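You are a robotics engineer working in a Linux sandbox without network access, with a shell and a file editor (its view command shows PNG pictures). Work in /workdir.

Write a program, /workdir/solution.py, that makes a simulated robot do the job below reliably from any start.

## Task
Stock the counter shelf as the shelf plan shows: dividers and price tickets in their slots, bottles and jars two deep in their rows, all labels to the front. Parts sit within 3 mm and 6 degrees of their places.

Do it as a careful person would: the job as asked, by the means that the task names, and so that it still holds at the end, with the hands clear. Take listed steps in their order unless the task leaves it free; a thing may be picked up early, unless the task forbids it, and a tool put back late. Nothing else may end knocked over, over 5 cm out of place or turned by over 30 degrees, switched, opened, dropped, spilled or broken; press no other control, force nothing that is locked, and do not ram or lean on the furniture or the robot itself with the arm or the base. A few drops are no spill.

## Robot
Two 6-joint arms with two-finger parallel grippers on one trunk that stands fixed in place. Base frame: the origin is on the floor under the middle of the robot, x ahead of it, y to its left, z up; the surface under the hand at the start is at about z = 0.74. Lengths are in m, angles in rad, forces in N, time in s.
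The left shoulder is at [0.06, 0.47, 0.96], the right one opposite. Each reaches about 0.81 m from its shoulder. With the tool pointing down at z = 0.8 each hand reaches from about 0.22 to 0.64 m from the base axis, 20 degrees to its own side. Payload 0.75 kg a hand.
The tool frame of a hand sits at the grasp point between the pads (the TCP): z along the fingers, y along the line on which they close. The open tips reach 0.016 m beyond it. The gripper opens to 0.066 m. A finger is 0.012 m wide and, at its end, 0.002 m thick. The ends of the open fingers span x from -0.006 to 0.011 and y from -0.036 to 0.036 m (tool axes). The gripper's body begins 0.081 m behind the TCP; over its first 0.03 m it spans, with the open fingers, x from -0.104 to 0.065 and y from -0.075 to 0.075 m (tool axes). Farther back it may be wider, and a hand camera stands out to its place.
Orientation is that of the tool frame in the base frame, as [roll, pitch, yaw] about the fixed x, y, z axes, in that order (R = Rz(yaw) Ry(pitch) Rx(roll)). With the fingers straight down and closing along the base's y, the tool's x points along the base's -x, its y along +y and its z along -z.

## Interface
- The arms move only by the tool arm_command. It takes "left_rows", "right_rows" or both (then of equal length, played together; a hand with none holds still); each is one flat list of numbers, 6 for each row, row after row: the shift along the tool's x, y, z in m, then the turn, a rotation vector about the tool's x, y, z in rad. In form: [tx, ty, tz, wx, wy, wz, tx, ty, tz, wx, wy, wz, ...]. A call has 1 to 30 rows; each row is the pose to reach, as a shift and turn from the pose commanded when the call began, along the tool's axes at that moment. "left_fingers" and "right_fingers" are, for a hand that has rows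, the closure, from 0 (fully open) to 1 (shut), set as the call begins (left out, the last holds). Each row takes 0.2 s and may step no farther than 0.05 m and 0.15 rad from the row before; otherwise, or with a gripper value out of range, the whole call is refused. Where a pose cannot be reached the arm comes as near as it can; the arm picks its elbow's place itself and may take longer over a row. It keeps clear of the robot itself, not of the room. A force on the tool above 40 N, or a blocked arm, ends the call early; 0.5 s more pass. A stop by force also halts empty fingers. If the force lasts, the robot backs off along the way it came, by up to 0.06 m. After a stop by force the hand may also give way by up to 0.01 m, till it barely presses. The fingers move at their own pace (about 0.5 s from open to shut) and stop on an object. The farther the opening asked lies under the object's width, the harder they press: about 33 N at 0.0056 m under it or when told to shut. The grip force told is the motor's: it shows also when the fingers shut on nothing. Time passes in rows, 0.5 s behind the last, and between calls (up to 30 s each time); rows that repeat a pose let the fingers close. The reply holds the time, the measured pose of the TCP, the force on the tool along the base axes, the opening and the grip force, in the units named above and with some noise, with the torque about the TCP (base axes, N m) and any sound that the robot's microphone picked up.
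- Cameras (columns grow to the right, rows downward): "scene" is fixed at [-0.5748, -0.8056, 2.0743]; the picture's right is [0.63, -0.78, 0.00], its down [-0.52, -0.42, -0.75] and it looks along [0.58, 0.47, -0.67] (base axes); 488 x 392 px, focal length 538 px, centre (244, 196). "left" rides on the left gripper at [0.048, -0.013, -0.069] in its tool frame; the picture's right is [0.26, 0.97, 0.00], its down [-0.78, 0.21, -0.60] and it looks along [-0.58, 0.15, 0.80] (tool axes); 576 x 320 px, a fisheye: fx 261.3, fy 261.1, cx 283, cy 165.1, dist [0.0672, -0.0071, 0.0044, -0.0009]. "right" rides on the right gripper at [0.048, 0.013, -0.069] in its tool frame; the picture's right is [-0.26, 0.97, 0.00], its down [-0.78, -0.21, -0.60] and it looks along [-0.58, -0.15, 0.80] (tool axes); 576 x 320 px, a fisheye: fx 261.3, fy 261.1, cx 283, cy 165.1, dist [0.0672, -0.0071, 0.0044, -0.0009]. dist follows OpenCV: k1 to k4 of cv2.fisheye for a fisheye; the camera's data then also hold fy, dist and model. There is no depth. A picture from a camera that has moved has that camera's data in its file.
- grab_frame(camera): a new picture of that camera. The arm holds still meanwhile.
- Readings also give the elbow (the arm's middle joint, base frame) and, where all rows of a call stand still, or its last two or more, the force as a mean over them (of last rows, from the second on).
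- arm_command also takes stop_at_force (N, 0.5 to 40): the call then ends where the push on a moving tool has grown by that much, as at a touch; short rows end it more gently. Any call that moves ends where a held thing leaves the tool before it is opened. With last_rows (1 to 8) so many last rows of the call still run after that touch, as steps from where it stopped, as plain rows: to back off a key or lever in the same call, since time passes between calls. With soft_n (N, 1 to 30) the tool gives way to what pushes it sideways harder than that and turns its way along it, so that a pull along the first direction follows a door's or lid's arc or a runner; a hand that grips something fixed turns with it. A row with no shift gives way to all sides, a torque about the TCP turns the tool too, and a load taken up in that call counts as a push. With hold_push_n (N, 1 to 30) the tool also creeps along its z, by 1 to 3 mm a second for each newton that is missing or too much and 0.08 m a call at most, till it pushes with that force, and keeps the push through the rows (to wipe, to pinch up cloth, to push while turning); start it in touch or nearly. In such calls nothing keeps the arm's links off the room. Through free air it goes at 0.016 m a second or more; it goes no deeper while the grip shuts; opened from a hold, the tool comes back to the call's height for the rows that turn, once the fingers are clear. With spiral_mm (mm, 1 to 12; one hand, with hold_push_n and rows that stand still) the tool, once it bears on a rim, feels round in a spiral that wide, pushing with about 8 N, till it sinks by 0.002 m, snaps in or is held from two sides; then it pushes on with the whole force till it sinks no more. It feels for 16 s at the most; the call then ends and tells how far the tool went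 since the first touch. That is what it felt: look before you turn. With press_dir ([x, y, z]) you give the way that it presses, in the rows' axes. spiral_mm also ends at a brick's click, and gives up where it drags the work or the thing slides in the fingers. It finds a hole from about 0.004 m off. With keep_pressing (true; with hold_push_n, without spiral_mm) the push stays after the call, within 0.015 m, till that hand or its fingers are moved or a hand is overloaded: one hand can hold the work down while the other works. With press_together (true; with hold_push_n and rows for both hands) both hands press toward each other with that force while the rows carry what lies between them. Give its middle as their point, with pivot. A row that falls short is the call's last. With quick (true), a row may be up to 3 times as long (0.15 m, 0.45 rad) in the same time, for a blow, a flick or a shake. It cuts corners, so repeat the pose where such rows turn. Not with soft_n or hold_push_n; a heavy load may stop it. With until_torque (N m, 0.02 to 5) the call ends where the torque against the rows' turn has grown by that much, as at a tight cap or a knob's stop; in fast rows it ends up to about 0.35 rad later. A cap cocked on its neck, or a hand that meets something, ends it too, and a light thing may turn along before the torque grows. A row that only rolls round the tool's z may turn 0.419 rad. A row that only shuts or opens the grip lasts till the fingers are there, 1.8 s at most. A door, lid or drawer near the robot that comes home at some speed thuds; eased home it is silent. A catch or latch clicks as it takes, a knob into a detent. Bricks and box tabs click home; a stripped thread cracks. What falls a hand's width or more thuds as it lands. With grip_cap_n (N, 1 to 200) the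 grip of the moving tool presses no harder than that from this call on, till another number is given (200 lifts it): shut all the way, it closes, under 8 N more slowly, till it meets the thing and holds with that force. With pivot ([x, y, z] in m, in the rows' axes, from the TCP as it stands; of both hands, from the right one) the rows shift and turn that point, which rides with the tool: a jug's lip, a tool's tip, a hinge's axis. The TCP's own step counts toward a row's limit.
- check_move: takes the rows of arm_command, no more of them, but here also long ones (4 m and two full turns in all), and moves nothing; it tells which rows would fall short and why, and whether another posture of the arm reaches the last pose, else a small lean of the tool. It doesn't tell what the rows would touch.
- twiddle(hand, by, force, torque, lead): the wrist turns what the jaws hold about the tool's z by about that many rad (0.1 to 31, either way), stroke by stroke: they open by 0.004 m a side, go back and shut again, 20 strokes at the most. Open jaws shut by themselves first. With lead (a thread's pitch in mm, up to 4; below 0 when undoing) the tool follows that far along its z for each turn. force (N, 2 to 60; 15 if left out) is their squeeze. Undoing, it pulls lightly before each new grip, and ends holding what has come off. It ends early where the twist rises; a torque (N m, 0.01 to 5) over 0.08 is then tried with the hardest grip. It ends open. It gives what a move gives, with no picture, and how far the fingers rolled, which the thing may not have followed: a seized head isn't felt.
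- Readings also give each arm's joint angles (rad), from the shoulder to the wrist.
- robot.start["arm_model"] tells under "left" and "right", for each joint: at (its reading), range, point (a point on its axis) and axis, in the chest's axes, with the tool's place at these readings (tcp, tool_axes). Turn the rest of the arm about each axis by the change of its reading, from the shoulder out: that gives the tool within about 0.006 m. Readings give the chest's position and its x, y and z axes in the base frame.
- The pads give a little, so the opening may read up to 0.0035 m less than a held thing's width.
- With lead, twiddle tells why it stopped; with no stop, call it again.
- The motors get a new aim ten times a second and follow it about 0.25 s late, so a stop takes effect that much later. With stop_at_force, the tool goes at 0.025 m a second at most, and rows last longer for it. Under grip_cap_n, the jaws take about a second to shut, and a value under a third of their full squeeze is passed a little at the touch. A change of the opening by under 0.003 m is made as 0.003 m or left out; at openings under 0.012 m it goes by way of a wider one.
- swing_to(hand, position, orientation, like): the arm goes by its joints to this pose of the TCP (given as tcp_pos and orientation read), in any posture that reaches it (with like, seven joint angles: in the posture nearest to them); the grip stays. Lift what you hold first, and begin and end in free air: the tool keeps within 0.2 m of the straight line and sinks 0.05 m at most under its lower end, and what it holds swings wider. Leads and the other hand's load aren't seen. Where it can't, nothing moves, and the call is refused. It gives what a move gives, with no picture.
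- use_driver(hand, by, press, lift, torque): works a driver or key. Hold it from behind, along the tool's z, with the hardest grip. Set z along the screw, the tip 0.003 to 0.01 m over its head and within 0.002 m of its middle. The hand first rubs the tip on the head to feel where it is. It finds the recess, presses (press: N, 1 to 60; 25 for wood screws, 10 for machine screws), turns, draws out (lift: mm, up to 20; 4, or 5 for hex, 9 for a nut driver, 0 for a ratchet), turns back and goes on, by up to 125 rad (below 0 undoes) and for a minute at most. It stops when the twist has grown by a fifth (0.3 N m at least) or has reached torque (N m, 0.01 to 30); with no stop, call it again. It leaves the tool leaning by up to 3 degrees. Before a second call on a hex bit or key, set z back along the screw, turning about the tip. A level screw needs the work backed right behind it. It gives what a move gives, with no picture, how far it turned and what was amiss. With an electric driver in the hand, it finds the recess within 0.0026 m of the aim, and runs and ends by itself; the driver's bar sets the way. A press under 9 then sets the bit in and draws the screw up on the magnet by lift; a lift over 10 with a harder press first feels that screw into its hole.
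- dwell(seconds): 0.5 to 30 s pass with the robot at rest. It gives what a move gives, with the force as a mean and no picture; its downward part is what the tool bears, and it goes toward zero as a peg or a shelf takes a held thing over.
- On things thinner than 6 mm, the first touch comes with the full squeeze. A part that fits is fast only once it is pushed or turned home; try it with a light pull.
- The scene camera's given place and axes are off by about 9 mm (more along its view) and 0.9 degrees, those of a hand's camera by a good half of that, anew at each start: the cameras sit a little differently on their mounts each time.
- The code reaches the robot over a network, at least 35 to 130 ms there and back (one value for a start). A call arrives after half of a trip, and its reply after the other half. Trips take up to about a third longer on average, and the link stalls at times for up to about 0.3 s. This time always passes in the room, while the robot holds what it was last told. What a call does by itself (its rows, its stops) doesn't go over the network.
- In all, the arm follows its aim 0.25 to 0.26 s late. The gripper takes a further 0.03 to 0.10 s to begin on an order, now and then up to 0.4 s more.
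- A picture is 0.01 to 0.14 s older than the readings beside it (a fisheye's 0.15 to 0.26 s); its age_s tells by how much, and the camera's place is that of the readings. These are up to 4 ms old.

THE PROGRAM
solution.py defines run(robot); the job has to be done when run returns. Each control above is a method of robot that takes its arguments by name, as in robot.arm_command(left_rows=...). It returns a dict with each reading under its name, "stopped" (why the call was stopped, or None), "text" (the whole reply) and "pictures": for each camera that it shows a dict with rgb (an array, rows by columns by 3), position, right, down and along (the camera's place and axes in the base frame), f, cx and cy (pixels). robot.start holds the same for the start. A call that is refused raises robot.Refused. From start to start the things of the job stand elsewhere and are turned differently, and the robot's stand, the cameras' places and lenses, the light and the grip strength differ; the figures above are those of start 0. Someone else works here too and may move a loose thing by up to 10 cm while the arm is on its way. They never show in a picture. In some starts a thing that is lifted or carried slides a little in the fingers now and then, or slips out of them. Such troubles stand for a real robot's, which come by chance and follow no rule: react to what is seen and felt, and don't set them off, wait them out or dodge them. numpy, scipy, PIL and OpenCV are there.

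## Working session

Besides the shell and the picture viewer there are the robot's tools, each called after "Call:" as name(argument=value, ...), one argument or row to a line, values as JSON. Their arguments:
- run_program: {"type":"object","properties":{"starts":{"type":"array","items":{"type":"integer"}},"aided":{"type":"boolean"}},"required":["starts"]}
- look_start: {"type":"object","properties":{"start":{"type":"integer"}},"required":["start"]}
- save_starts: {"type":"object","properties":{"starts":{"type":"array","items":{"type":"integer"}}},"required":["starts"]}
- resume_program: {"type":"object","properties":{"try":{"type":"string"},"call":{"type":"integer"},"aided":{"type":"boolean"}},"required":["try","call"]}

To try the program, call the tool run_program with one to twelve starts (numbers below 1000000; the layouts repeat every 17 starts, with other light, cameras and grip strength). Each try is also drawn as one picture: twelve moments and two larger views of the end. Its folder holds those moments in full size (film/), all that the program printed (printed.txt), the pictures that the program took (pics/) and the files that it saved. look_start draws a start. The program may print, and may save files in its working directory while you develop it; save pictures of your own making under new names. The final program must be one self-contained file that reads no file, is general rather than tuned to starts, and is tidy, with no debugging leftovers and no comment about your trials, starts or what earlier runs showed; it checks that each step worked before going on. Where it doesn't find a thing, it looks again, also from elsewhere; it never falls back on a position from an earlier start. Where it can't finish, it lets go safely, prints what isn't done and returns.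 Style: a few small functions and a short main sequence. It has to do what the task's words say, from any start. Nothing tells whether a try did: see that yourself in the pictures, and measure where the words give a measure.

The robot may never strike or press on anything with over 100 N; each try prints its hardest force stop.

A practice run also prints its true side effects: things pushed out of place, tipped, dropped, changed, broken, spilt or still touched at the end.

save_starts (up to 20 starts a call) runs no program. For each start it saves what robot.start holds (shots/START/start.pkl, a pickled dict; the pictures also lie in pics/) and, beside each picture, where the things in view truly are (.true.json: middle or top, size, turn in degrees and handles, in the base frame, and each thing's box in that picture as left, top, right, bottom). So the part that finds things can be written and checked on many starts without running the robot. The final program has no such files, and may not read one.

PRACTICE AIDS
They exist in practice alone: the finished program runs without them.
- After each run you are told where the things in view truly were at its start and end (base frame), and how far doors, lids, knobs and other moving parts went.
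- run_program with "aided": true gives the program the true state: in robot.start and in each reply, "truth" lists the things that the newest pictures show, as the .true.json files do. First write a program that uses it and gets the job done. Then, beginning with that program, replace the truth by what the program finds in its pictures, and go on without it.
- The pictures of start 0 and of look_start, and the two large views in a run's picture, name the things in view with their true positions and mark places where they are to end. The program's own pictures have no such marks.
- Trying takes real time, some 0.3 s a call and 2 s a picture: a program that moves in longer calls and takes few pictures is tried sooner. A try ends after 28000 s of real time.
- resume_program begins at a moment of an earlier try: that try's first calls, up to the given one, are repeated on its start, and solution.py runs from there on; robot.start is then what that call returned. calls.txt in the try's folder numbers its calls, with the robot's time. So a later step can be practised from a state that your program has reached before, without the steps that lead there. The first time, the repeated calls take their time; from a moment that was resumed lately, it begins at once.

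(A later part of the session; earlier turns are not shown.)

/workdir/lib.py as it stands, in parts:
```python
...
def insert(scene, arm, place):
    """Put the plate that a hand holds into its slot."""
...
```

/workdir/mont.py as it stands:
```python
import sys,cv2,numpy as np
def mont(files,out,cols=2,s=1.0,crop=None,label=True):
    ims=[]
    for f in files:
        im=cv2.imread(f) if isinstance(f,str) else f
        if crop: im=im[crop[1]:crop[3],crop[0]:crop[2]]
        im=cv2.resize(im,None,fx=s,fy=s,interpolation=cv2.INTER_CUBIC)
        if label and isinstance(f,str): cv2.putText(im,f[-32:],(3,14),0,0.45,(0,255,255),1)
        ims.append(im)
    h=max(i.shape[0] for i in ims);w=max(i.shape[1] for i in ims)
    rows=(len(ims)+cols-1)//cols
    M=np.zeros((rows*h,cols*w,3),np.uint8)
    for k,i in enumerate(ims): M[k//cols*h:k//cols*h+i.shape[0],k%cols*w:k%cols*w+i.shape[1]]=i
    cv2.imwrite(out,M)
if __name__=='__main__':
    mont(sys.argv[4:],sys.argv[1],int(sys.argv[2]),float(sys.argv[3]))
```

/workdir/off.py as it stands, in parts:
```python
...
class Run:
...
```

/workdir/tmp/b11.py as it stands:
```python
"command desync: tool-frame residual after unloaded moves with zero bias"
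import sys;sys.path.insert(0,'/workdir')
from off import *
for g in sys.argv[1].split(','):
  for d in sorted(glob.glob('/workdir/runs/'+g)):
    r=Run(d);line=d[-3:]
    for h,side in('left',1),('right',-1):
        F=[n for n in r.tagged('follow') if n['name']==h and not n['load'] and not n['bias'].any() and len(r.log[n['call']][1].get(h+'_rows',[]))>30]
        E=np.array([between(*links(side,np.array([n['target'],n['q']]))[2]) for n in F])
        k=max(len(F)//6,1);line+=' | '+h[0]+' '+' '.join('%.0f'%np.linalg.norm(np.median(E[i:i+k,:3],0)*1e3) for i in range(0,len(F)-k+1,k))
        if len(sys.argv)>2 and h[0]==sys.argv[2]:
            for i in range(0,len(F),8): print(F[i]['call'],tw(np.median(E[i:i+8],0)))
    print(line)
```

Call:
run_program(
  starts=[102,103,104,106,107,109,111,112,113,114,115,117],
  aided=true,
)

```text
start 102: the program ran to its end; ended at 1863 s after 832 calls; force stops 0; side effects: none; picture: runs/023_start102/film.png
truly, at the start (base frame, m): shelf divider middle [0.411, 0.341, 0.778], turned 13.0 degrees; shelf divider middle [0.42, 0.304, 0.778], turned 13.0 degrees; shelf divider middle [0.429, 0.267, 0.778], turned 13.0 degrees; shelf divider middle [0.437, 0.23, 0.778], turned 13.0 degrees; herb price ticket middle [0.378, 0.078, 0.772], turned -98.0 degrees; cheese price ticket middle [0.366, -0.004, 0.772], turned -98.0 degrees; coriander price ticket middle [0.354, -0.086, 0.772], turned -98.0 degrees; tandoori price ticket middle [0.343, -0.169, 0.772], turned -98.0 degrees; coriander sauce bottle middle [0.618, 0.32, 0.842], turned -69.0 degrees; coriander sauce bottle middle [0.6, 0.247, 0.842], turned -114.0 degrees; coriander sauce bottle middle [0.692, 0.302, 0.842], turned -154.0 degrees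; coriander sauce bottle middle [0.673, 0.228, 0.842], turned -84.0 degrees; herb dip jar middle [0.382, -0.296, 0.788], turned -136.0 degrees; tandoori dip jar middle [0.36, -0.377, 0.788], turned -91.0 degrees; cheese dip jar middle [0.464, -0.319, 0.788], turned -66.0 degrees; herb dip jar middle [0.441, -0.4, 0.788], turned -101.0 degrees
truly, at the end (base frame, m): shelf divider middle [0.52, 0.095, 0.788], turned 0.0 degrees; shelf divider middle [0.52, 0.015, 0.788], turned 0.0 degrees; shelf divider middle [0.52, -0.064, 0.788], turned -180.0 degrees; shelf divider middle [0.52, -0.144, 0.788], turned -180.0 degrees; herb price ticket middle [0.44, -0.104, 0.794], turned -90.0 degrees; cheese price ticket middle [0.44, -0.185, 0.794], turned -90.0 degrees; coriander price ticket middle [0.44, 0.095, 0.794], turned -90.0 degrees; tandoori price ticket middle [0.44, -0.025, 0.794], turned -90.0 degrees; coriander sauce bottle middle [0.556, 0.135, 0.868], turned -91.0 degrees; coriander sauce bottle middle [0.555, 0.055, 0.868], turned -89.0 degrees; coriander sauce bottle middle [0.484, 0.136, 0.868], turned -90.0 degrees; coriander sauce bottle middle [0.485, 0.055, 0.868], turned -89.0 degrees; herb dip jar middle [0.555, -0.105, 0.814], turned -88.0 degrees; tandoori dip jar middle [0.555, -0.024, 0.814], turned -91.0 degrees; cheese dip jar middle [0.555, -0.185, 0.814], turned -90.0 degrees; herb dip jar middle [0.485, -0.105, 0.814], turned -90.0 degrees
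D+ D+ D+ D+ T+ T+ T+ T+ B+ B+ B- B+ B- B- B+ J+ J- J- J+ J+ J+ J- J+ J+ J+

start 103: the program ran to its end; ended at 1686 s after 814 calls; force stops 0; side effects: none; picture: runs/023_start103/film.png
truly, at the start (base frame, m): shelf divider middle [0.355, 0.382, 0.778], turned 5.0 degrees; shelf divider middle [0.358, 0.344, 0.778], turned 5.0 degrees; shelf divider middle [0.361, 0.307, 0.778], turned 5.0 degrees; shelf divider middle [0.364, 0.269, 0.778], turned 5.0 degrees; herb price ticket middle [0.297, 0.141, 0.772], turned -92.0 degrees; cheese price ticket middle [0.295, 0.058, 0.772], turned -92.0 degrees; coriander price ticket middle [0.293, -0.025, 0.772], turned -92.0 degrees; tandoori price ticket middle [0.291, -0.108, 0.772], turned -92.0 degrees; coriander sauce bottle middle [0.584, 0.395, 0.842], turned -51.0 degrees; coriander sauce bottle middle [0.589, 0.319, 0.842], turned -96.0 degrees; coriander sauce bottle middle [0.659, 0.4, 0.842], turned -136.0 degrees; coriander sauce bottle middle [0.665, 0.325, 0.842], turned -66.0 degrees; herb dip jar middle [0.36, -0.272, 0.788], turned -126.0 degrees; tandoori dip jar middle [0.352, -0.355, 0.788], turned -81.0 degrees; cheese dip jar middle [0.445, -0.281, 0.788], turned -56.0 degrees; herb dip jar middle [0.436, -0.364, 0.788], turned -91.0 degrees
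truly, at the end (base frame, m): shelf divider middle [0.52, 0.145, 0.788], turned -180.0 degrees; shelf divider middle [0.52, 0.065, 0.788], turned 180.0 degrees; shelf divider middle [0.52, -0.015, 0.788], turned 0.0 degrees; shelf divider middle [0.52, -0.095, 0.788], turned 180.0 degrees; herb price ticket middle [0.44, -0.055, 0.794], turned -90.0 degrees; cheese price ticket middle [0.44, -0.135, 0.794], turned -90.0 degrees; coriander price ticket middle [0.44, 0.145, 0.794], turned -90.0 degrees; tandoori price ticket middle [0.44, 0.025, 0.794], turned -90.0 degrees; coriander sauce bottle middle [0.555, 0.105, 0.868], turned -91.0 degrees; coriander sauce bottle middle [0.556, 0.183, 0.868], turned -87.0 degrees; coriander sauce bottle middle [0.486, 0.105, 0.868], turned -88.0 degrees; coriander sauce bottle middle [0.484, 0.185, 0.868], turned -89.0 degrees; herb dip jar middle [0.556, -0.055, 0.814], turned -91.0 degrees; tandoori dip jar middle [0.556, 0.026, 0.814], turned -90.0 degrees; cheese dip jar middle [0.555, -0.134, 0.814], turned -91.0 degrees; herb dip jar middle [0.485, -0.056, 0.814], turned -90.0 degrees
598 right arm has stopped: stopped in row 12 (right hand): t
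621 right arm has stopped: stopped in row 10 (right hand): t
643 right arm has stopped: stopped in row 7 (right hand): th
D+ D+ D+ D+ T+ T+ T+ T+ B+ B- B+ B+ B+ J+ J+ J+ J+ J- J- J- J- J+ J- J+

start 104: the program ran to its end; ended at 1680 s after 722 calls; force stops 0; side effects: none; picture: runs/023_start104/film.png
truly, at the start (base frame, m): shelf divider middle [0.362, 0.271, 0.778], turned -6.0 degrees; shelf divider middle [0.358, 0.233, 0.778], turned -6.0 degrees; shelf divider middle [0.354, 0.195, 0.778], turned -6.0 degrees; shelf divider middle [0.35, 0.158, 0.778], turned -6.0 degrees; herb price ticket middle [0.359, -0.047, 0.772], turned -90.0 degrees; cheese price ticket middle [0.359, -0.13, 0.772], turned -90.0 degrees; coriander price ticket middle [0.358, -0.213, 0.772], turned -90.0 degrees; tandoori price ticket middle [0.358, -0.296, 0.772], turned -90.0 degrees; coriander sauce bottle middle [0.614, 0.132, 0.842], turned -22.0 degrees; coriander sauce bottle middle [0.656, 0.068, 0.842], turned -67.0 degrees; coriander sauce bottle middle [0.678, 0.173, 0.842], turned -107.0 degrees; coriander sauce bottle middle [0.72, 0.11, 0.842], turned -37.0 degrees; herb dip jar middle [0.405, -0.483, 0.788], turned -104.0 degrees; tandoori dip jar middle [0.427, -0.563, 0.788], turned -59.0 degrees; cheese dip jar middle [0.487, -0.46, 0.788], turned -34.0 degrees; herb dip jar middle [0.509, -0.541, 0.788], turned -69.0 degrees
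truly, at the end (base frame, m): shelf divider middle [0.52, -0.245, 0.788], turned 180.0 degrees; shelf divider middle [0.52, -0.165, 0.788], turned 180.0 degrees; shelf divider middle [0.52, -0.085, 0.788], turned 180.0 degrees; shelf divider middle [0.52, -0.005, 0.788], turned 0.0 degrees; herb price ticket middle [0.44, -0.205, 0.794], turned -90.0 degrees; cheese price ticket middle [0.44, -0.285, 0.794], turned -90.0 degrees; coriander price ticket middle [0.44, -0.005, 0.794], turned -90.0 degrees; tandoori price ticket middle [0.44, -0.125, 0.794], turned -90.0 degrees; coriander sauce bottle middle [0.555, -0.046, 0.868], turned -90.0 degrees; coriander sauce bottle middle [0.555, 0.034, 0.868], turned -89.0 degrees; coriander sauce bottle middle [0.486, -0.046, 0.868], turned -88.0 degrees; coriander sauce bottle middle [0.484, 0.035, 0.868], turned -88.0 degrees; herb dip jar middle [0.555, -0.205, 0.814], turned -90.0 degrees; tandoori dip jar middle [0.555, -0.124, 0.814], turned -90.0 degrees; cheese dip jar middle [0.555, -0.285, 0.814], turned -90.0 degrees; herb dip jar middle [0.486, -0.205, 0.814], turned -90.0 degrees
D+ D+ D+ D+ T+ T+ T+ T+ B+ B- B+ B+ B- B- B+ J+ J+ J+ J+ J+ J+

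start 106: the program ran to its end; ended at 1749 s after 788 calls; force stops 0; side effects: none; picture: runs/023_start106/film.png
truly, at the start (base frame, m): shelf divider middle [0.391, 0.252, 0.778], turned 2.0 degrees; shelf divider middle [0.393, 0.214, 0.778], turned 2.0 degrees; shelf divider middle [0.394, 0.176, 0.778], turned 2.0 degrees; shelf divider middle [0.396, 0.138, 0.778], turned 2.0 degrees; herb price ticket middle [0.35, -0.027, 0.772], turned -89.0 degrees; cheese price ticket middle [0.351, -0.11, 0.772], turned -89.0 degrees; coriander price ticket middle [0.352, -0.193, 0.772], turned -89.0 degrees; tandoori price ticket middle [0.353, -0.276, 0.772], turned -89.0 degrees; coriander sauce bottle middle [0.565, 0.231, 0.842], turned -66.0 degrees; coriander sauce bottle middle [0.55, 0.156, 0.842], turned -111.0 degrees; coriander sauce bottle middle [0.639, 0.216, 0.842], turned -151.0 degrees; coriander sauce bottle middle [0.624, 0.142, 0.842], turned -81.0 degrees; herb dip jar middle [0.505, -0.405, 0.788], turned -143.0 degrees; tandoori dip jar middle [0.472, -0.482, 0.788], turned -98.0 degrees; cheese dip jar middle [0.583, -0.438, 0.788], turned -73.0 degrees; herb dip jar middle [0.55, -0.515, 0.788], turned -108.0 degrees
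truly, at the end (base frame, m): shelf divider middle [0.57, -0.005, 0.788], turned 0.0 degrees; shelf divider middle [0.57, -0.085, 0.788], turned 180.0 degrees; shelf divider middle [0.57, -0.165, 0.788], turned -180.0 degrees; shelf divider middle [0.57, -0.245, 0.788], turned 180.0 degrees; herb price ticket middle [0.49, -0.205, 0.794], turned -90.0 degrees; cheese price ticket middle [0.49, -0.285, 0.794], turned -90.0 degrees; coriander price ticket middle [0.49, -0.005, 0.794], turned -90.0 degrees; tandoori price ticket middle [0.49, -0.125, 0.794], turned -90.0 degrees; coriander sauce bottle middle [0.606, 0.035, 0.868], turned -91.0 degrees; coriander sauce bottle middle [0.606, -0.046, 0.868], turned -90.0 degrees; coriander sauce bottle middle [0.536, 0.036, 0.868], turned -89.0 degrees; coriander sauce bottle middle [0.535, -0.044, 0.868], turned -91.0 degrees; herb dip jar middle [0.604, -0.206, 0.814], turned -89.0 degrees; tandoori dip jar middle [0.604, -0.125, 0.814], turned -91.0 degrees; cheese dip jar middle [0.605, -0.284, 0.814], turned -90.0 degrees; herb dip jar middle [0.533, -0.206, 0.814], turned -89.0 degrees
D+ D+ D+ D+ T+ T+ T+ T+ B- B+ B+ B+ B- B- B+ J+ J+ J+ J+ J+ J+

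start 107: the program ran to its end; ended at 1807 s after 863 calls; force stops 0; side effects: none; picture: runs/023_start107/film.png
truly, at the start (base frame, m): shelf divider middle [0.359, 0.473, 0.778], turned 14.0 degrees; shelf divider middle [0.368, 0.436, 0.778], turned 14.0 degrees; shelf divider middle [0.377, 0.399, 0.778], turned 14.0 degrees; shelf divider middle [0.386, 0.362, 0.778], turned 14.0 degrees; herb price ticket middle [0.331, 0.188, 0.772], turned -96.0 degrees; cheese price ticket middle [0.323, 0.105, 0.772], turned -96.0 degrees; coriander price ticket middle [0.314, 0.023, 0.772], turned -96.0 degrees; tandoori price ticket middle [0.306, -0.06, 0.772], turned -96.0 degrees; coriander sauce bottle middle [0.576, 0.44, 0.842], turned -78.0 degrees; coriander sauce bottle middle [0.546, 0.37, 0.842], turned -123.0 degrees; coriander sauce bottle middle [0.646, 0.41, 0.842], turned -163.0 degrees; coriander sauce bottle middle [0.616, 0.34, 0.842], turned -93.0 degrees; herb dip jar middle [0.382, -0.301, 0.788], turned -99.0 degrees; tandoori dip jar middle [0.412, -0.379, 0.788], turned -54.0 degrees; cheese dip jar middle [0.462, -0.27, 0.788], turned -29.0 degrees; herb dip jar middle [0.492, -0.349, 0.788], turned -64.0 degrees
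truly, at the end (base frame, m): shelf divider middle [0.52, 0.194, 0.788], turned 180.0 degrees; shelf divider middle [0.52, 0.115, 0.788], turned -180.0 degrees; shelf divider middle [0.52, 0.035, 0.788], turned 0.0 degrees; shelf divider middle [0.52, -0.045, 0.788], turned 0.0 degrees; herb price ticket middle [0.44, -0.005, 0.794], turned -90.0 degrees; cheese price ticket middle [0.44, -0.085, 0.794], turned -90.0 degrees; coriander price ticket middle [0.44, 0.195, 0.794], turned -90.0 degrees; tandoori price ticket middle [0.44, 0.075, 0.794], turned -90.0 degrees; coriander sauce bottle middle [0.555, 0.234, 0.868], turned -89.0 degrees; coriander sauce bottle middle [0.554, 0.155, 0.868], turned -88.0 degrees; coriander sauce bottle middle [0.485, 0.235, 0.868], turned -88.0 degrees; coriander sauce bottle middle [0.485, 0.155, 0.868], turned -87.0 degrees; herb dip jar middle [0.553, -0.005, 0.814], turned -94.0 degrees; tandoori dip jar middle [0.555, 0.074, 0.814], turned -88.0 degrees; cheese dip jar middle [0.556, -0.085, 0.814], turned -90.0 degrees; herb dip jar middle [0.485, -0.005, 0.814], turned -90.0 degrees
399 left arm has stopped: stopped in row 11 (left hand): the
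D+ D+ D+ D+ T+ T+ T+ T+ B+ B+ B+ B- B+ J+ J- J- J- J- J- J- J+ J+ J+ J+ J+ B+ B+

start 109: the program ran to its end; ended at 1834 s after 845 calls; force stops 0; side effects: none; picture: runs/023_start109/film.png
truly, at the start (base frame, m): shelf divider middle [0.401, 0.286, 0.778], turned 15.0 degrees; shelf divider middle [0.411, 0.249, 0.778], turned 15.0 degrees; shelf divider middle [0.421, 0.212, 0.778], turned 15.0 degrees; shelf divider middle [0.431, 0.176, 0.778], turned 15.0 degrees; herb price ticket middle [0.408, 0.058, 0.772], turned -84.0 degrees; cheese price ticket middle [0.416, -0.024, 0.772], turned -84.0 degrees; coriander price ticket middle [0.425, -0.107, 0.772], turned -84.0 degrees; tandoori price ticket middle [0.434, -0.19, 0.772], turned -84.0 degrees; coriander sauce bottle middle [0.664, 0.286, 0.842], turned -41.0 degrees; coriander sauce bottle middle [0.683, 0.213, 0.842], turned -86.0 degrees; coriander sauce bottle middle [0.738, 0.305, 0.842], turned -126.0 degrees; coriander sauce bottle middle [0.757, 0.232, 0.842], turned -56.0 degrees; herb dip jar middle [0.47, -0.337, 0.788], turned -154.0 degrees; tandoori dip jar middle [0.423, -0.406, 0.788], turned -109.0 degrees; cheese dip jar middle [0.541, -0.384, 0.788], turned -84.0 degrees; herb dip jar middle [0.494, -0.454, 0.788], turned -119.0 degrees
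truly, at the end (base frame, m): shelf divider middle [0.57, 0.045, 0.788], turned -180.0 degrees; shelf divider middle [0.57, -0.034, 0.788], turned -180.0 degrees; shelf divider middle [0.57, -0.114, 0.788], turned 180.0 degrees; shelf divider middle [0.571, -0.195, 0.788], turned -180.0 degrees; herb price ticket middle [0.49, -0.155, 0.794], turned -90.0 degrees; cheese price ticket middle [0.49, -0.235, 0.794], turned -90.0 degrees; coriander price ticket middle [0.49, 0.045, 0.794], turned -90.0 degrees; tandoori price ticket middle [0.49, -0.075, 0.794], turned -90.0 degrees; coriander sauce bottle middle [0.606, 0.006, 0.868], turned -89.0 degrees; coriander sauce bottle middle [0.605, 0.085, 0.868], turned -88.0 degrees; coriander sauce bottle middle [0.534, 0.005, 0.868], turned -88.0 degrees; coriander sauce bottle middle [0.535, 0.085, 0.868], turned -91.0 degrees; herb dip jar middle [0.605, -0.155, 0.814], turned -90.0 degrees; tandoori dip jar middle [0.606, -0.073, 0.814], turned -90.0 degrees; cheese dip jar middle [0.605, -0.235, 0.814], turned -91.0 degrees; herb dip jar middle [0.535, -0.156, 0.814], turned -87.0 degrees
D+ D+ D+ D+ T+ T+ T+ T+ B- B+ B- B+ B- B+ B- B+ J- J+ J+ J+ J+ J- J+ J+

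start 111: the program ran to its end; ended at 1583 s after 733 calls; force stops 0; side effects: none; picture: runs/023_start111/film.png
truly, at the start (base frame, m): shelf divider middle [0.404, 0.447, 0.778], turned -34.0 degrees; shelf divider middle [0.383, 0.415, 0.778], turned -34.0 degrees; shelf divider middle [0.362, 0.384, 0.778], turned -34.0 degrees; shelf divider middle [0.34, 0.352, 0.778], turned -34.0 degrees; herb price ticket middle [0.313, 0.167, 0.772], turned -81.0 degrees; cheese price ticket middle [0.327, 0.085, 0.772], turned -81.0 degrees; coriander price ticket middle [0.34, 0.003, 0.772], turned -81.0 degrees; tandoori price ticket middle [0.354, -0.079, 0.772], turned -81.0 degrees; coriander sauce bottle middle [0.605, 0.354, 0.842], turned -20.0 degrees; coriander sauce bottle middle [0.649, 0.292, 0.842], turned -65.0 degrees; coriander sauce bottle middle [0.667, 0.398, 0.842], turned -105.0 degrees; coriander sauce bottle middle [0.711, 0.336, 0.842], turned -35.0 degrees; herb dip jar middle [0.385, -0.204, 0.788], turned -143.0 degrees; tandoori dip jar middle [0.352, -0.281, 0.788], turned -98.0 degrees; cheese dip jar middle [0.463, -0.237, 0.788], turned -73.0 degrees; herb dip jar middle [0.431, -0.314, 0.788], turned -108.0 degrees
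truly, at the end (base frame, m): shelf divider middle [0.52, -0.045, 0.788], turned 0.0 degrees; shelf divider middle [0.52, 0.035, 0.788], turned -180.0 degrees; shelf divider middle [0.52, 0.115, 0.788], turned -180.0 degrees; shelf divider middle [0.52, 0.195, 0.788], turned -180.0 degrees; herb price ticket middle [0.44, -0.005, 0.794], turned -90.0 degrees; cheese price ticket middle [0.44, -0.085, 0.794], turned -90.0 degrees; coriander price ticket middle [0.44, 0.195, 0.794], turned -90.0 degrees; tandoori price ticket middle [0.44, 0.075, 0.794], turned -90.0 degrees; coriander sauce bottle middle [0.555, 0.156, 0.868], turned -88.0 degrees; coriander sauce bottle middle [0.555, 0.234, 0.868], turned -91.0 degrees; coriander sauce bottle middle [0.485, 0.155, 0.868], turned -88.0 degrees; coriander sauce bottle middle [0.484, 0.235, 0.868], turned -87.0 degrees; herb dip jar middle [0.555, -0.004, 0.814], turned -90.0 degrees; tandoori dip jar middle [0.555, 0.074, 0.814], turned -88.0 degrees; cheese dip jar middle [0.554, -0.085, 0.814], turned -90.0 degrees; herb dip jar middle [0.485, -0.004, 0.814], turned -90.0 degrees
D+ D+ D+ D+ T+ T+ T+ T+ B- B+ B+ B+ B- B- B+ J- J- J+ J+ J+ J+ J+ J+

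start 112: the program ran to its end; ended at 2238 s after 990 calls; force stops 0; side effects: none; picture: runs/023_start112/film.png
truly, at the start (base frame, m): shelf divider middle [0.477, 0.424, 0.778], turned -16.0 degrees; shelf divider middle [0.466, 0.387, 0.778], turned -16.0 degrees; shelf divider middle [0.455, 0.351, 0.778], turned -16.0 degrees; shelf divider middle [0.445, 0.314, 0.778], turned -16.0 degrees; herb price ticket middle [0.444, 0.185, 0.772], turned -87.0 degrees; cheese price ticket middle [0.449, 0.102, 0.772], turned -87.0 degrees; coriander price ticket middle [0.454, 0.019, 0.772], turned -87.0 degrees; tandoori price ticket middle [0.459, -0.064, 0.772], turned -87.0 degrees; coriander sauce bottle middle [0.748, 0.378, 0.842], turned -58.0 degrees; coriander sauce bottle middle [0.744, 0.302, 0.842], turned -103.0 degrees; coriander sauce bottle middle [0.824, 0.374, 0.842], turned -143.0 degrees; coriander sauce bottle middle [0.82, 0.298, 0.842], turned -73.0 degrees; herb dip jar middle [0.486, -0.253, 0.788], turned -127.0 degrees; tandoori dip jar middle [0.476, -0.337, 0.788], turned -82.0 degrees; cheese dip jar middle [0.571, -0.263, 0.788], turned -57.0 degrees; herb dip jar middle [0.561, -0.347, 0.788], turned -92.0 degrees
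truly, at the end (base frame, m): shelf divider middle [0.621, -0.094, 0.788], turned -180.0 degrees; shelf divider middle [0.62, -0.015, 0.788], turned -180.0 degrees; shelf divider middle [0.62, 0.065, 0.788], turned 0.0 degrees; shelf divider middle [0.62, 0.145, 0.788], turned 0.0 degrees; herb price ticket middle [0.54, -0.055, 0.794], turned -90.0 degrees; cheese price ticket middle [0.54, -0.134, 0.794], turned -90.0 degrees; coriander price ticket middle [0.54, 0.145, 0.794], turned -90.0 degrees; tandoori price ticket middle [0.54, 0.025, 0.794], turned -90.0 degrees; coriander sauce bottle middle [0.655, 0.184, 0.868], turned -90.0 degrees; coriander sauce bottle middle [0.655, 0.106, 0.868], turned -88.0 degrees; coriander sauce bottle middle [0.585, 0.184, 0.868], turned -91.0 degrees; coriander sauce bottle middle [0.585, 0.105, 0.868], turned -88.0 degrees; herb dip jar middle [0.655, -0.055, 0.814], turned -91.0 degrees; tandoori dip jar middle [0.654, 0.024, 0.814], turned -90.0 degrees; cheese dip jar middle [0.656, -0.134, 0.814], turned -91.0 degrees; herb dip jar middle [0.585, -0.055, 0.814], turned -90.0 degrees
120 divider is not seen where it should be
D+ D- D+ D+ D+ T+ T+ T+ T+ B+ B- B- B+ B- B+ B- B- B- B+ J+ J- J- J+ J+ J+ J+ J+

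start 113: the program ran to its end; ended at 2250 s after 1016 calls; force stops 0; side effects: none; picture: runs/023_start113/film.png
truly, at the start (base frame, m): shelf divider middle [0.54, 0.442, 0.778], turned -1.0 degrees; shelf divider middle [0.54, 0.404, 0.778], turned -1.0 degrees; shelf divider middle [0.54, 0.366, 0.778], turned -1.0 degrees; shelf divider middle [0.539, 0.328, 0.778], turned -1.0 degrees; herb price ticket middle [0.467, 0.182, 0.772], turned -92.0 degrees; cheese price ticket middle [0.463, 0.099, 0.772], turned -92.0 degrees; coriander price ticket middle [0.459, 0.016, 0.772], turned -92.0 degrees; tandoori price ticket middle [0.456, -0.067, 0.772], turned -92.0 degrees; coriander sauce bottle middle [0.711, 0.402, 0.842], turned -76.0 degrees; coriander sauce bottle middle [0.684, 0.331, 0.842], turned -121.0 degrees; coriander sauce bottle middle [0.782, 0.375, 0.842], turned -161.0 degrees; coriander sauce bottle middle [0.755, 0.304, 0.842], turned -91.0 degrees; herb dip jar middle [0.497, -0.273, 0.788], turned -136.0 degrees; tandoori dip jar middle [0.473, -0.353, 0.788], turned -91.0 degrees; cheese dip jar middle [0.578, -0.296, 0.788], turned -66.0 degrees; herb dip jar middle [0.555, -0.377, 0.788], turned -101.0 degrees
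truly, at the end (base frame, m): shelf divider middle [0.62, 0.065, 0.788], turned 0.0 degrees; shelf divider middle [0.62, -0.095, 0.788], turned -180.0 degrees; shelf divider middle [0.62, -0.015, 0.788], turned -180.0 degrees; shelf divider middle [0.62, 0.145, 0.788], turned 0.0 degrees; herb price ticket middle [0.54, -0.055, 0.794], turned -90.0 degrees; cheese price ticket middle [0.54, -0.135, 0.794], turned -90.0 degrees; coriander price ticket middle [0.54, 0.145, 0.794], turned -90.0 degrees; tandoori price ticket middle [0.54, 0.025, 0.794], turned -90.0 degrees; coriander sauce bottle middle [0.654, 0.184, 0.868], turned -89.0 degrees; coriander sauce bottle middle [0.655, 0.104, 0.868], turned -89.0 degrees; coriander sauce bottle middle [0.586, 0.185, 0.868], turned -87.0 degrees; coriander sauce bottle middle [0.585, 0.105, 0.868], turned -88.0 degrees; herb dip jar middle [0.654, -0.055, 0.814], turned -90.0 degrees; tandoori dip jar middle [0.658, 0.026, 0.814], turned -91.0 degrees; cheese dip jar middle [0.585, -0.135, 0.814], turned -88.0 degrees; herb dip jar middle [0.585, -0.053, 0.814], turned -90.0 degrees
518 coriander bottle is not seen where it should be
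839 left arm finds no place to look from
841 left arm finds no place to look from
Not done: 1 of the 6 jars.
D+ D+ D+ D+ T+ T+ T+ T+ B- B- B+ B- B+ B- B- B+ B- B- B+ J- J+ J+ J- J+ J- J- J- J- J- J- J+ J+ J+ B+ J+ J+

start 114: the program ran to its end; ended at 1910 s after 846 calls; force stops 0; side effects: none; picture: runs/023_start114/film.png
truly, at the start (base frame, m): shelf divider middle [0.457, 0.368, 0.778], turned -6.0 degrees; shelf divider middle [0.454, 0.33, 0.778], turned -6.0 degrees; shelf divider middle [0.45, 0.293, 0.778], turned -6.0 degrees; shelf divider middle [0.446, 0.255, 0.778], turned -6.0 degrees; herb price ticket middle [0.385, 0.125, 0.772], turned -97.0 degrees; cheese price ticket middle [0.375, 0.043, 0.772], turned -97.0 degrees; coriander price ticket middle [0.365, -0.039, 0.772], turned -97.0 degrees; tandoori price ticket middle [0.355, -0.122, 0.772], turned -97.0 degrees; coriander sauce bottle middle [0.638, 0.324, 0.842], turned -71.0 degrees; coriander sauce bottle middle [0.617, 0.251, 0.842], turned -116.0 degrees; coriander sauce bottle middle [0.711, 0.303, 0.842], turned -156.0 degrees; coriander sauce bottle middle [0.69, 0.23, 0.842], turned -86.0 degrees; herb dip jar middle [0.421, -0.321, 0.788], turned -142.0 degrees; tandoori dip jar middle [0.389, -0.399, 0.788], turned -97.0 degrees; cheese dip jar middle [0.5, -0.354, 0.788], turned -72.0 degrees; herb dip jar middle [0.468, -0.432, 0.788], turned -107.0 degrees
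truly, at the end (base frame, m): shelf divider middle [0.57, -0.145, 0.788], turned -180.0 degrees; shelf divider middle [0.57, -0.065, 0.788], turned 180.0 degrees; shelf divider middle [0.57, 0.015, 0.788], turned 0.0 degrees; shelf divider middle [0.57, 0.095, 0.788], turned 0.0 degrees; herb price ticket middle [0.49, -0.105, 0.794], turned -90.0 degrees; cheese price ticket middle [0.49, -0.185, 0.794], turned -90.0 degrees; coriander price ticket middle [0.49, 0.095, 0.794], turned -90.0 degrees; tandoori price ticket middle [0.49, -0.025, 0.794], turned -90.0 degrees; coriander sauce bottle middle [0.604, 0.134, 0.868], turned -89.0 degrees; coriander sauce bottle middle [0.605, 0.053, 0.868], turned -89.0 degrees; coriander sauce bottle middle [0.534, 0.134, 0.868], turned -89.0 degrees; coriander sauce bottle middle [0.535, 0.055, 0.868], turned -88.0 degrees; herb dip jar middle [0.604, -0.105, 0.814], turned -86.0 degrees; tandoori dip jar middle [0.607, -0.025, 0.814], turned -94.0 degrees; cheese dip jar middle [0.604, -0.185, 0.814], turned -86.0 degrees; herb dip jar middle [0.534, -0.105, 0.814], turned -90.0 degrees
D+ D+ D+ D+ T+ T+ T+ T+ B+ B- B+ B- B+ B- B+ J- J- J- J- J+ J+ J+ J+ J+ J+

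start 115: the program ran to its end; ended at 1692 s after 785 calls; force stops 0; side effects: none; picture: runs/023_start115/film.png
truly, at the start (base frame, m): shelf divider middle [0.366, 0.268, 0.778], turned 9.0 degrees; shelf divider middle [0.372, 0.231, 0.778], turned 9.0 degrees; shelf divider middle [0.378, 0.193, 0.778], turned 9.0 degrees; shelf divider middle [0.384, 0.156, 0.778], turned 9.0 degrees; herb price ticket middle [0.309, 0.054, 0.772], turned -92.0 degrees; cheese price ticket middle [0.307, -0.029, 0.772], turned -92.0 degrees; coriander price ticket middle [0.305, -0.112, 0.772], turned -92.0 degrees; tandoori price ticket middle [0.302, -0.195, 0.772], turned -92.0 degrees; coriander sauce bottle middle [0.611, 0.285, 0.842], turned -71.0 degrees; coriander sauce bottle middle [0.59, 0.212, 0.842], turned -116.0 degrees; coriander sauce bottle middle [0.684, 0.264, 0.842], turned -156.0 degrees; coriander sauce bottle middle [0.662, 0.191, 0.842], turned -86.0 degrees; herb dip jar middle [0.466, -0.373, 0.788], turned -141.0 degrees; tandoori dip jar middle [0.436, -0.451, 0.788], turned -96.0 degrees; cheese dip jar middle [0.546, -0.403, 0.788], turned -71.0 degrees; herb dip jar middle [0.516, -0.482, 0.788], turned -106.0 degrees
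truly, at the end (base frame, m): shelf divider middle [0.52, 0.045, 0.788], turned -180.0 degrees; shelf divider middle [0.52, -0.035, 0.788], turned 0.0 degrees; shelf divider middle [0.52, -0.115, 0.788], turned -180.0 degrees; shelf divider middle [0.52, -0.195, 0.788], turned -180.0 degrees; herb price ticket middle [0.44, -0.155, 0.794], turned -90.0 degrees; cheese price ticket middle [0.44, -0.235, 0.794], turned -90.0 degrees; coriander price ticket middle [0.44, 0.045, 0.794], turned -90.0 degrees; tandoori price ticket middle [0.44, -0.075, 0.794], turned -90.0 degrees; coriander sauce bottle middle [0.555, 0.084, 0.868], turned -88.0 degrees; coriander sauce bottle middle [0.556, 0.005, 0.868], turned -88.0 degrees; coriander sauce bottle middle [0.486, 0.084, 0.868], turned -90.0 degrees; coriander sauce bottle middle [0.485, 0.004, 0.868], turned -88.0 degrees; herb dip jar middle [0.555, -0.155, 0.814], turned -91.0 degrees; tandoori dip jar middle [0.556, -0.076, 0.814], turned -91.0 degrees; cheese dip jar middle [0.555, -0.236, 0.814], turned -90.0 degrees; herb dip jar middle [0.484, -0.155, 0.814], turned -91.0 degrees
142 right arm has stopped: out of reach
D+ D+ D- D+ D+ T+ T+ T+ T+ B+ B- B+ B- B+ B- B+ J+ J- J+ J+ J+ J+ J+

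start 117: the program ran to its end; ended at 1795 s after 807 calls; force stops 0; side effects: none; picture: runs/023_start117/film.png
truly, at the start (base frame, m): shelf divider middle [0.343, 0.463, 0.778], turned 2.0 degrees; shelf divider middle [0.344, 0.425, 0.778], turned 2.0 degrees; shelf divider middle [0.346, 0.387, 0.778], turned 2.0 degrees; shelf divider middle [0.347, 0.349, 0.778], turned 2.0 degrees; herb price ticket middle [0.319, 0.151, 0.772], turned -76.0 degrees; cheese price ticket middle [0.34, 0.071, 0.772], turned -76.0 degrees; coriander price ticket middle [0.361, -0.01, 0.772], turned -76.0 degrees; tandoori price ticket middle [0.381, -0.09, 0.772], turned -76.0 degrees; coriander sauce bottle middle [0.504, 0.432, 0.842], turned -53.0 degrees; coriander sauce bottle middle [0.506, 0.356, 0.842], turned -98.0 degrees; coriander sauce bottle middle [0.58, 0.434, 0.842], turned -138.0 degrees; coriander sauce bottle middle [0.582, 0.358, 0.842], turned -68.0 degrees; herb dip jar middle [0.415, -0.23, 0.788], turned -122.0 degrees; tandoori dip jar middle [0.412, -0.314, 0.788], turned -77.0 degrees; cheese dip jar middle [0.5, -0.233, 0.788], turned -52.0 degrees; herb dip jar middle [0.497, -0.317, 0.788], turned -87.0 degrees
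truly, at the end (base frame, m): shelf divider middle [0.52, 0.195, 0.788], turned 0.0 degrees; shelf divider middle [0.52, 0.115, 0.788], turned -180.0 degrees; shelf divider middle [0.52, 0.035, 0.788], turned 0.0 degrees; shelf divider middle [0.52, -0.045, 0.788], turned 180.0 degrees; herb price ticket middle [0.44, -0.005, 0.794], turned -90.0 degrees; cheese price ticket middle [0.44, -0.085, 0.794], turned -90.0 degrees; coriander price ticket middle [0.44, 0.195, 0.794], turned -90.0 degrees; tandoori price ticket middle [0.44, 0.075, 0.794], turned -90.0 degrees; coriander sauce bottle middle [0.556, 0.155, 0.868], turned -91.0 degrees; coriander sauce bottle middle [0.555, 0.236, 0.868], turned -90.0 degrees; coriander sauce bottle middle [0.485, 0.155, 0.868], turned -90.0 degrees; coriander sauce bottle middle [0.487, 0.235, 0.868], turned -88.0 degrees; herb dip jar middle [0.556, -0.006, 0.814], turned -90.0 degrees; tandoori dip jar middle [0.555, 0.074, 0.814], turned -90.0 degrees; cheese dip jar middle [0.555, -0.085, 0.814], turned -91.0 degrees; herb dip jar middle [0.484, -0.004, 0.814], turned -90.0 degrees
D+ D+ D+ D+ T- T+ T+ T+ T+ B+ B+ B+ B- B+ J- J- J+ J+ J+ J+ J+ J+ B+
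```

```bash
cd /workdir; export OMP_NUM_THREADS=1 OPENBLAS_NUM_THREADS=1; python3 tmp/a1.py '023_*' | cut -c1-220; python3 tmp/b7.py '023_*'; python3 tmp/b11.py '023_*' | cut -c1-200 | tail -15
```

```text
tart102
tart103
    B(np.int64(1), np.int64(2))@418 true 1.0 -2.0 est 1.3 -0.7 dead 1.0 -0.1 rev 1.1 -1.5
tart104
tart106
    J(np.int64(0), np.int64(-1))@683 true -2.0 -1.0 est -1.2 -0.2 dead -1.2 -0.6 rev -2.0 -0.9
tart107
tart109
    J(np.int64(1), np.int64(0))@663 true 1.0 2.0 est 0.6 1.4 dead 0.8 2.0 rev 0.7 1.7
tart111
tart112
tart113
    J(np.int64(1), np.int64(0))@694 true 3.0 1.0 est 2.2 0.4 dead 2.0 0.4 rev 3.0 0.5
tart114
tart115
tart117
B 48 true, est err, dead err, review err, later shift
 mean [ 0.12 -0.27 -0.1   0.15  0.04  0.25 -0.21 -0.24  0.    0.02] 
 sd   [0.72 0.78 0.64 0.59 0.65 0.78 0.33 0.52 0.   0.14]
J 48 true, est err, dead err, review err, later shift
 mean [-0.01  0.07 -0.07 -0.05 -0.14 -0.08 -0.29  0.04  0.    0.  ] 
 sd   [0.9  0.77 0.43 0.59 0.59 0.51 0.29 0.33 0.   0.  ]
023_* B 79
  air              [-0.1 -0.2] [0.54 0.68]
  press-air        [0.5 0.1 0.8] [0.68 0.78 0.82]
  relax-press      [0. 0. 0.] [0. 0. 0.]
  top open-relax   [0.2 0.1 0.3] [0.44 0.52 0.79]
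  true-press       [-0.1 -0.4] [1.02 1.25]
  true-relax       [-0.1 -0.4] [1.02 1.25]
  true             [ 0.4 -0.5] [1.2 1.4]
  est-true         [-0.2  0.1] [0.62 0.64]
023_* J 100
  air              [-0.  -0.1] [0.39 0.46]
  press-air        [ 0.2 -0.   0.4] [0.81 0.66 0.59]
  relax-press      [0. 0. 0.] [0. 0. 0.]
  top open-relax   [-0.1  0.1 -0.2] [0.39 0.5  0.57]
  true-press       [ 0.1 -0. ] [0.7  0.59]
  true-relax       [ 0.1 -0. ] [0.7  0.59]
  true             [ 0.3 -0.1] [1.1  0.81]
  est-true         [-0.1  0. ] [0.56 0.55]
102 | l 1 1 1 1 2 1 | r 1 2 1 1 1 1
103 | l 1 2 1 1 1 1 | r 2 1 2 2 1 1
104 | l 1 1 1 1 2 1 | r 1 1 1 2 2 2
106 | l 1 1 1 1 0 2 | r 2 1 1 2 1 1
107 | l 1 1 0 1 1 1 | r 1 1 1 1 1 1
109 | l 1 1 0 0 1 1 | r 1 1 1 2 1 1
111 | l 1 1 1 0 1 1 | r 1 2 1 1 1 1
112 | l 1 1 2 0 2 1 | r 1 1 1 0 1 1
113 | l 0 0 1 1 1 2 | r 1 1 1 0 1 1
114 | l 0 1 1 0 1 1 | r 1 1 1 1 1 1
115 | l 0 1 1 1 2 1 | r 1 2 1 2 2 3
117 | l 1 1 0 1 2 1 | r 1 1 1 1 1 1
```

```bash
cd /workdir; export OMP_NUM_THREADS=1 OPENBLAS_NUM_THREADS=1; python3 tmp/b6.py '023_start103,023_start107,023_start113' J | cut -c1-170; python3 - <<'EOF'
import sys;sys.path.insert(0,'/workdir')
from off import *
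for d in sorted(glob.glob('/workdir/runs/023_*')):
    r=Run(d)
    for n in r.notes:
        if n['tag']=='say' and 'TROUBLE' in n['text']: print(d[-3:],n['call'],n['text'][8:260])
EOF
```

```text
23_start103
  472 Jt -8,-38 r40u44 > 12,0 n1 ov1.4  dead 0.1 0.5 est 0.3 0.8 0° true 1 1 0° +
  503 Jh -7,-30 r60u-15 > 12,-8 n1 ov-0.6  dead 0.2 0.1 est 1.8 0.1 -0° true 1 -0 -1° +
  528 Jh 1,-39 r40o64 > 6,-8 n1 ov-1.6  dead 0.5 -0.5 est -0.0 -0.8 -1° true 0 -1 0° +
  555 Jc 1,-31 r30u60 > 12,-16 n2 ov-0.9  dead -0.1 0.0 est -0.1 0.9 0° true 0 1 -1° +
  587 Jc 9,-40 r40u39 > None n0 ovnan   -21°  -
  610 Jc 8,-40 r40o-16 > None n0 ovnan   -31°  -
  633 Jt 10,-31 r30u0 > None n0 ovnan   -50°  -
  655 Jt 10,-31 r40o-43 > 6,0 n2 ov0.9 ins 1/1.8 dead -0.0 0.1 est -3.0 -1.7 0°  -
  684 Jc 8,-40 r40o-18 > 6,-16 n3 ov-2.9  dead 0.5 0.2 est 0.2 1.0 0°  +
  720 Jt 5,-0 l60o-5 > 6,0 n3 ov-0.6  dead 1.3 -2.8 est 2.6 -2.8 -1°  -
  758 Jt 6,-0 l70o-6 > 6,0 n3 ov-0.7  dead 0.3 -0.5 est 0.8 -0.7 2°  +
23_start107
  434 Jh -5,-38 r50o16 > 12,-8 n1 ov0.6 ins 11/0.3 dead -1.0 0.3 est -1.6 0.7 -3° true -2 -0 -4° +
  464 Jt -2,-45 r50u96 > 12,0 n1 ov2.2  dead -1.2 0.3 est -1.8 0.7 -0° true -1 1 0° -
  488 Jt 12,0 l60o10 > 6,0 n3 ov0.6  dead 1.1 -0.4 est 1.8 -1.0 25° true 1 -0 25° -
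  522 Jt 6,-0 l40o15 > 6,-8 n1 ov-0.5  dead -0.3 -0.1 est 0.2 1.4 -30° true 0 0 -31° -
  546 Jt 6,-8 l60o-20 > 12,0 n3 ov0.3  dead 0.6 -2.2 est 0.8 -2.4 -0° true 1 -2 -1° -
  584 Jt 13,-0 l70o5 > 6,0 n3 ov0.4  dead 1.5 -2.2 est 2.2 -2.2 24° true 2 -1 24° -
  620 Jt 6,-0 l40o14 > 6,-8 n2 ov-0.5  dead 0.1 0.4 est 0.7 1.9 -29° true 0 1 -29° -
  648 Jt 6,-8 l60o-19 > 12,0 n1 ov0.3 ins 7/0.2 dead -0.4 -0.9 est -0.4 -0.3 3° true 0 -1 2° +
  671 Jc 3,-35 r40u96 > 12,-16 n1 ov-0.5  dead 0.5 -0.4 est 0.7 -0.7 0° true 1 0 0° +
  697 Jh 6,-42 r40u71 > 6,-8 n1 ov-0.5 ins 7/0.4 dead -0.2 0.1 est -0.5 0.1 -0° true 0 -0 0° +
  723 Jt 11,-32 r40u42 > 6,0 n1 ov1.4  dead 0.8 -0.1 est 0.9 -0.4 -1°  +
  750 Jc 14,-39 r40u67 > 6,-16 n1 ov-1.9  dead 0.6 0.3 est 0.2 0.6 -3°  +
23_start113
  664 Jt -6,-38 r70u50 > 12,0 n1 ov2.6  dead 2.0 0.4 est 2.2 0.4 -1° true 3 1 -1° -
  694 Jh -3,-30 r60u-26 > 12,-8 n1 ov1.6  dead -0.9 -0.2 est -1.6 0.3 2° true -1 0 0° +
  720 Jh 3,-40 r70u44 > 6,-8 n3 ov-0.1 ins 1/2.1 dead 1.0 0.7 est 1.1 3.0 1° true 1 3 1° -
  761 Jh 6,-8 r70o46 > 6,-8 n3 ov-0.2  dead 0.3 1.2 est -0.2 1.8 0° true 0 2 0° +
  800 Jc 5,-32 r50o39 > 12,-16 n1 ov0.6  dead -0.6 -0.7 est -2.2 0.4 0° true -2 -0 1° -
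  829 Jc 12,-16 r60u15 > None n0 ovnan   -75°  -
  869 Jt 13,-34 r40o-16 > 6,-16 n2 ov-0.7  dead 0.5 0.6 est -0.3 1.2 -25°  -
  897 Jc 11,-42 r40o-22 > 12,-16 n1 ov1.2  dead 0.1 -1.4 est -0.2 -0.9 0°  +
  925 Jt 5,-16 r50u45 > 6,0 n1 ov2.1  dead -1.0 0.6 est -1.0 0.6 -1°  +
  950 Jc 5,-32 r40u-36 > 6,-16 n1 ov-0.6  dead -0.5 -0.8 est -0.2 -1.1 2° true -0 -0 2° +
103 598 the right arm has stopped: stopped in row 12 (right hand): the held thing left the tool; the commanded pose is now the measured one @move_container>pick>rise>trace>follow>send
103 621 the right arm has stopped: stopped in row 10 (right hand): the held thing left the tool; the commanded pose is now the measured one @move_container>pick>rise>trace>follow>send
103 643 the right arm has stopped: stopped in row 7 (right hand): the held thing left the tool; the commanded pose is now the measured one @move_container>pick>rise>trace>follow>send
107 399 the left arm has stopped: stopped in row 11 (left hand): the held thing left the tool; the commanded pose is now the measured one @move_container>pick>rise>trace>follow>send
112 120 the divider is not seen where it should be @move_plate>hand_over>inspect>refine
113 518 the coriander bottle is not seen where it should be @move_container>set_down>refine
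113 839 the left arm finds no place to look from @move_container>set_down>inspect
113 841 the left arm finds no place to look from @move_container>set_down>inspect
113 843 the left arm finds no place to look from @move_container>set_down>inspect
113 845 the left arm finds no place to look from @move_container>set_down>inspect
115 142 the right arm has stopped: out of reach @move_plate>hand_over>take>line>trace>follow>send
```

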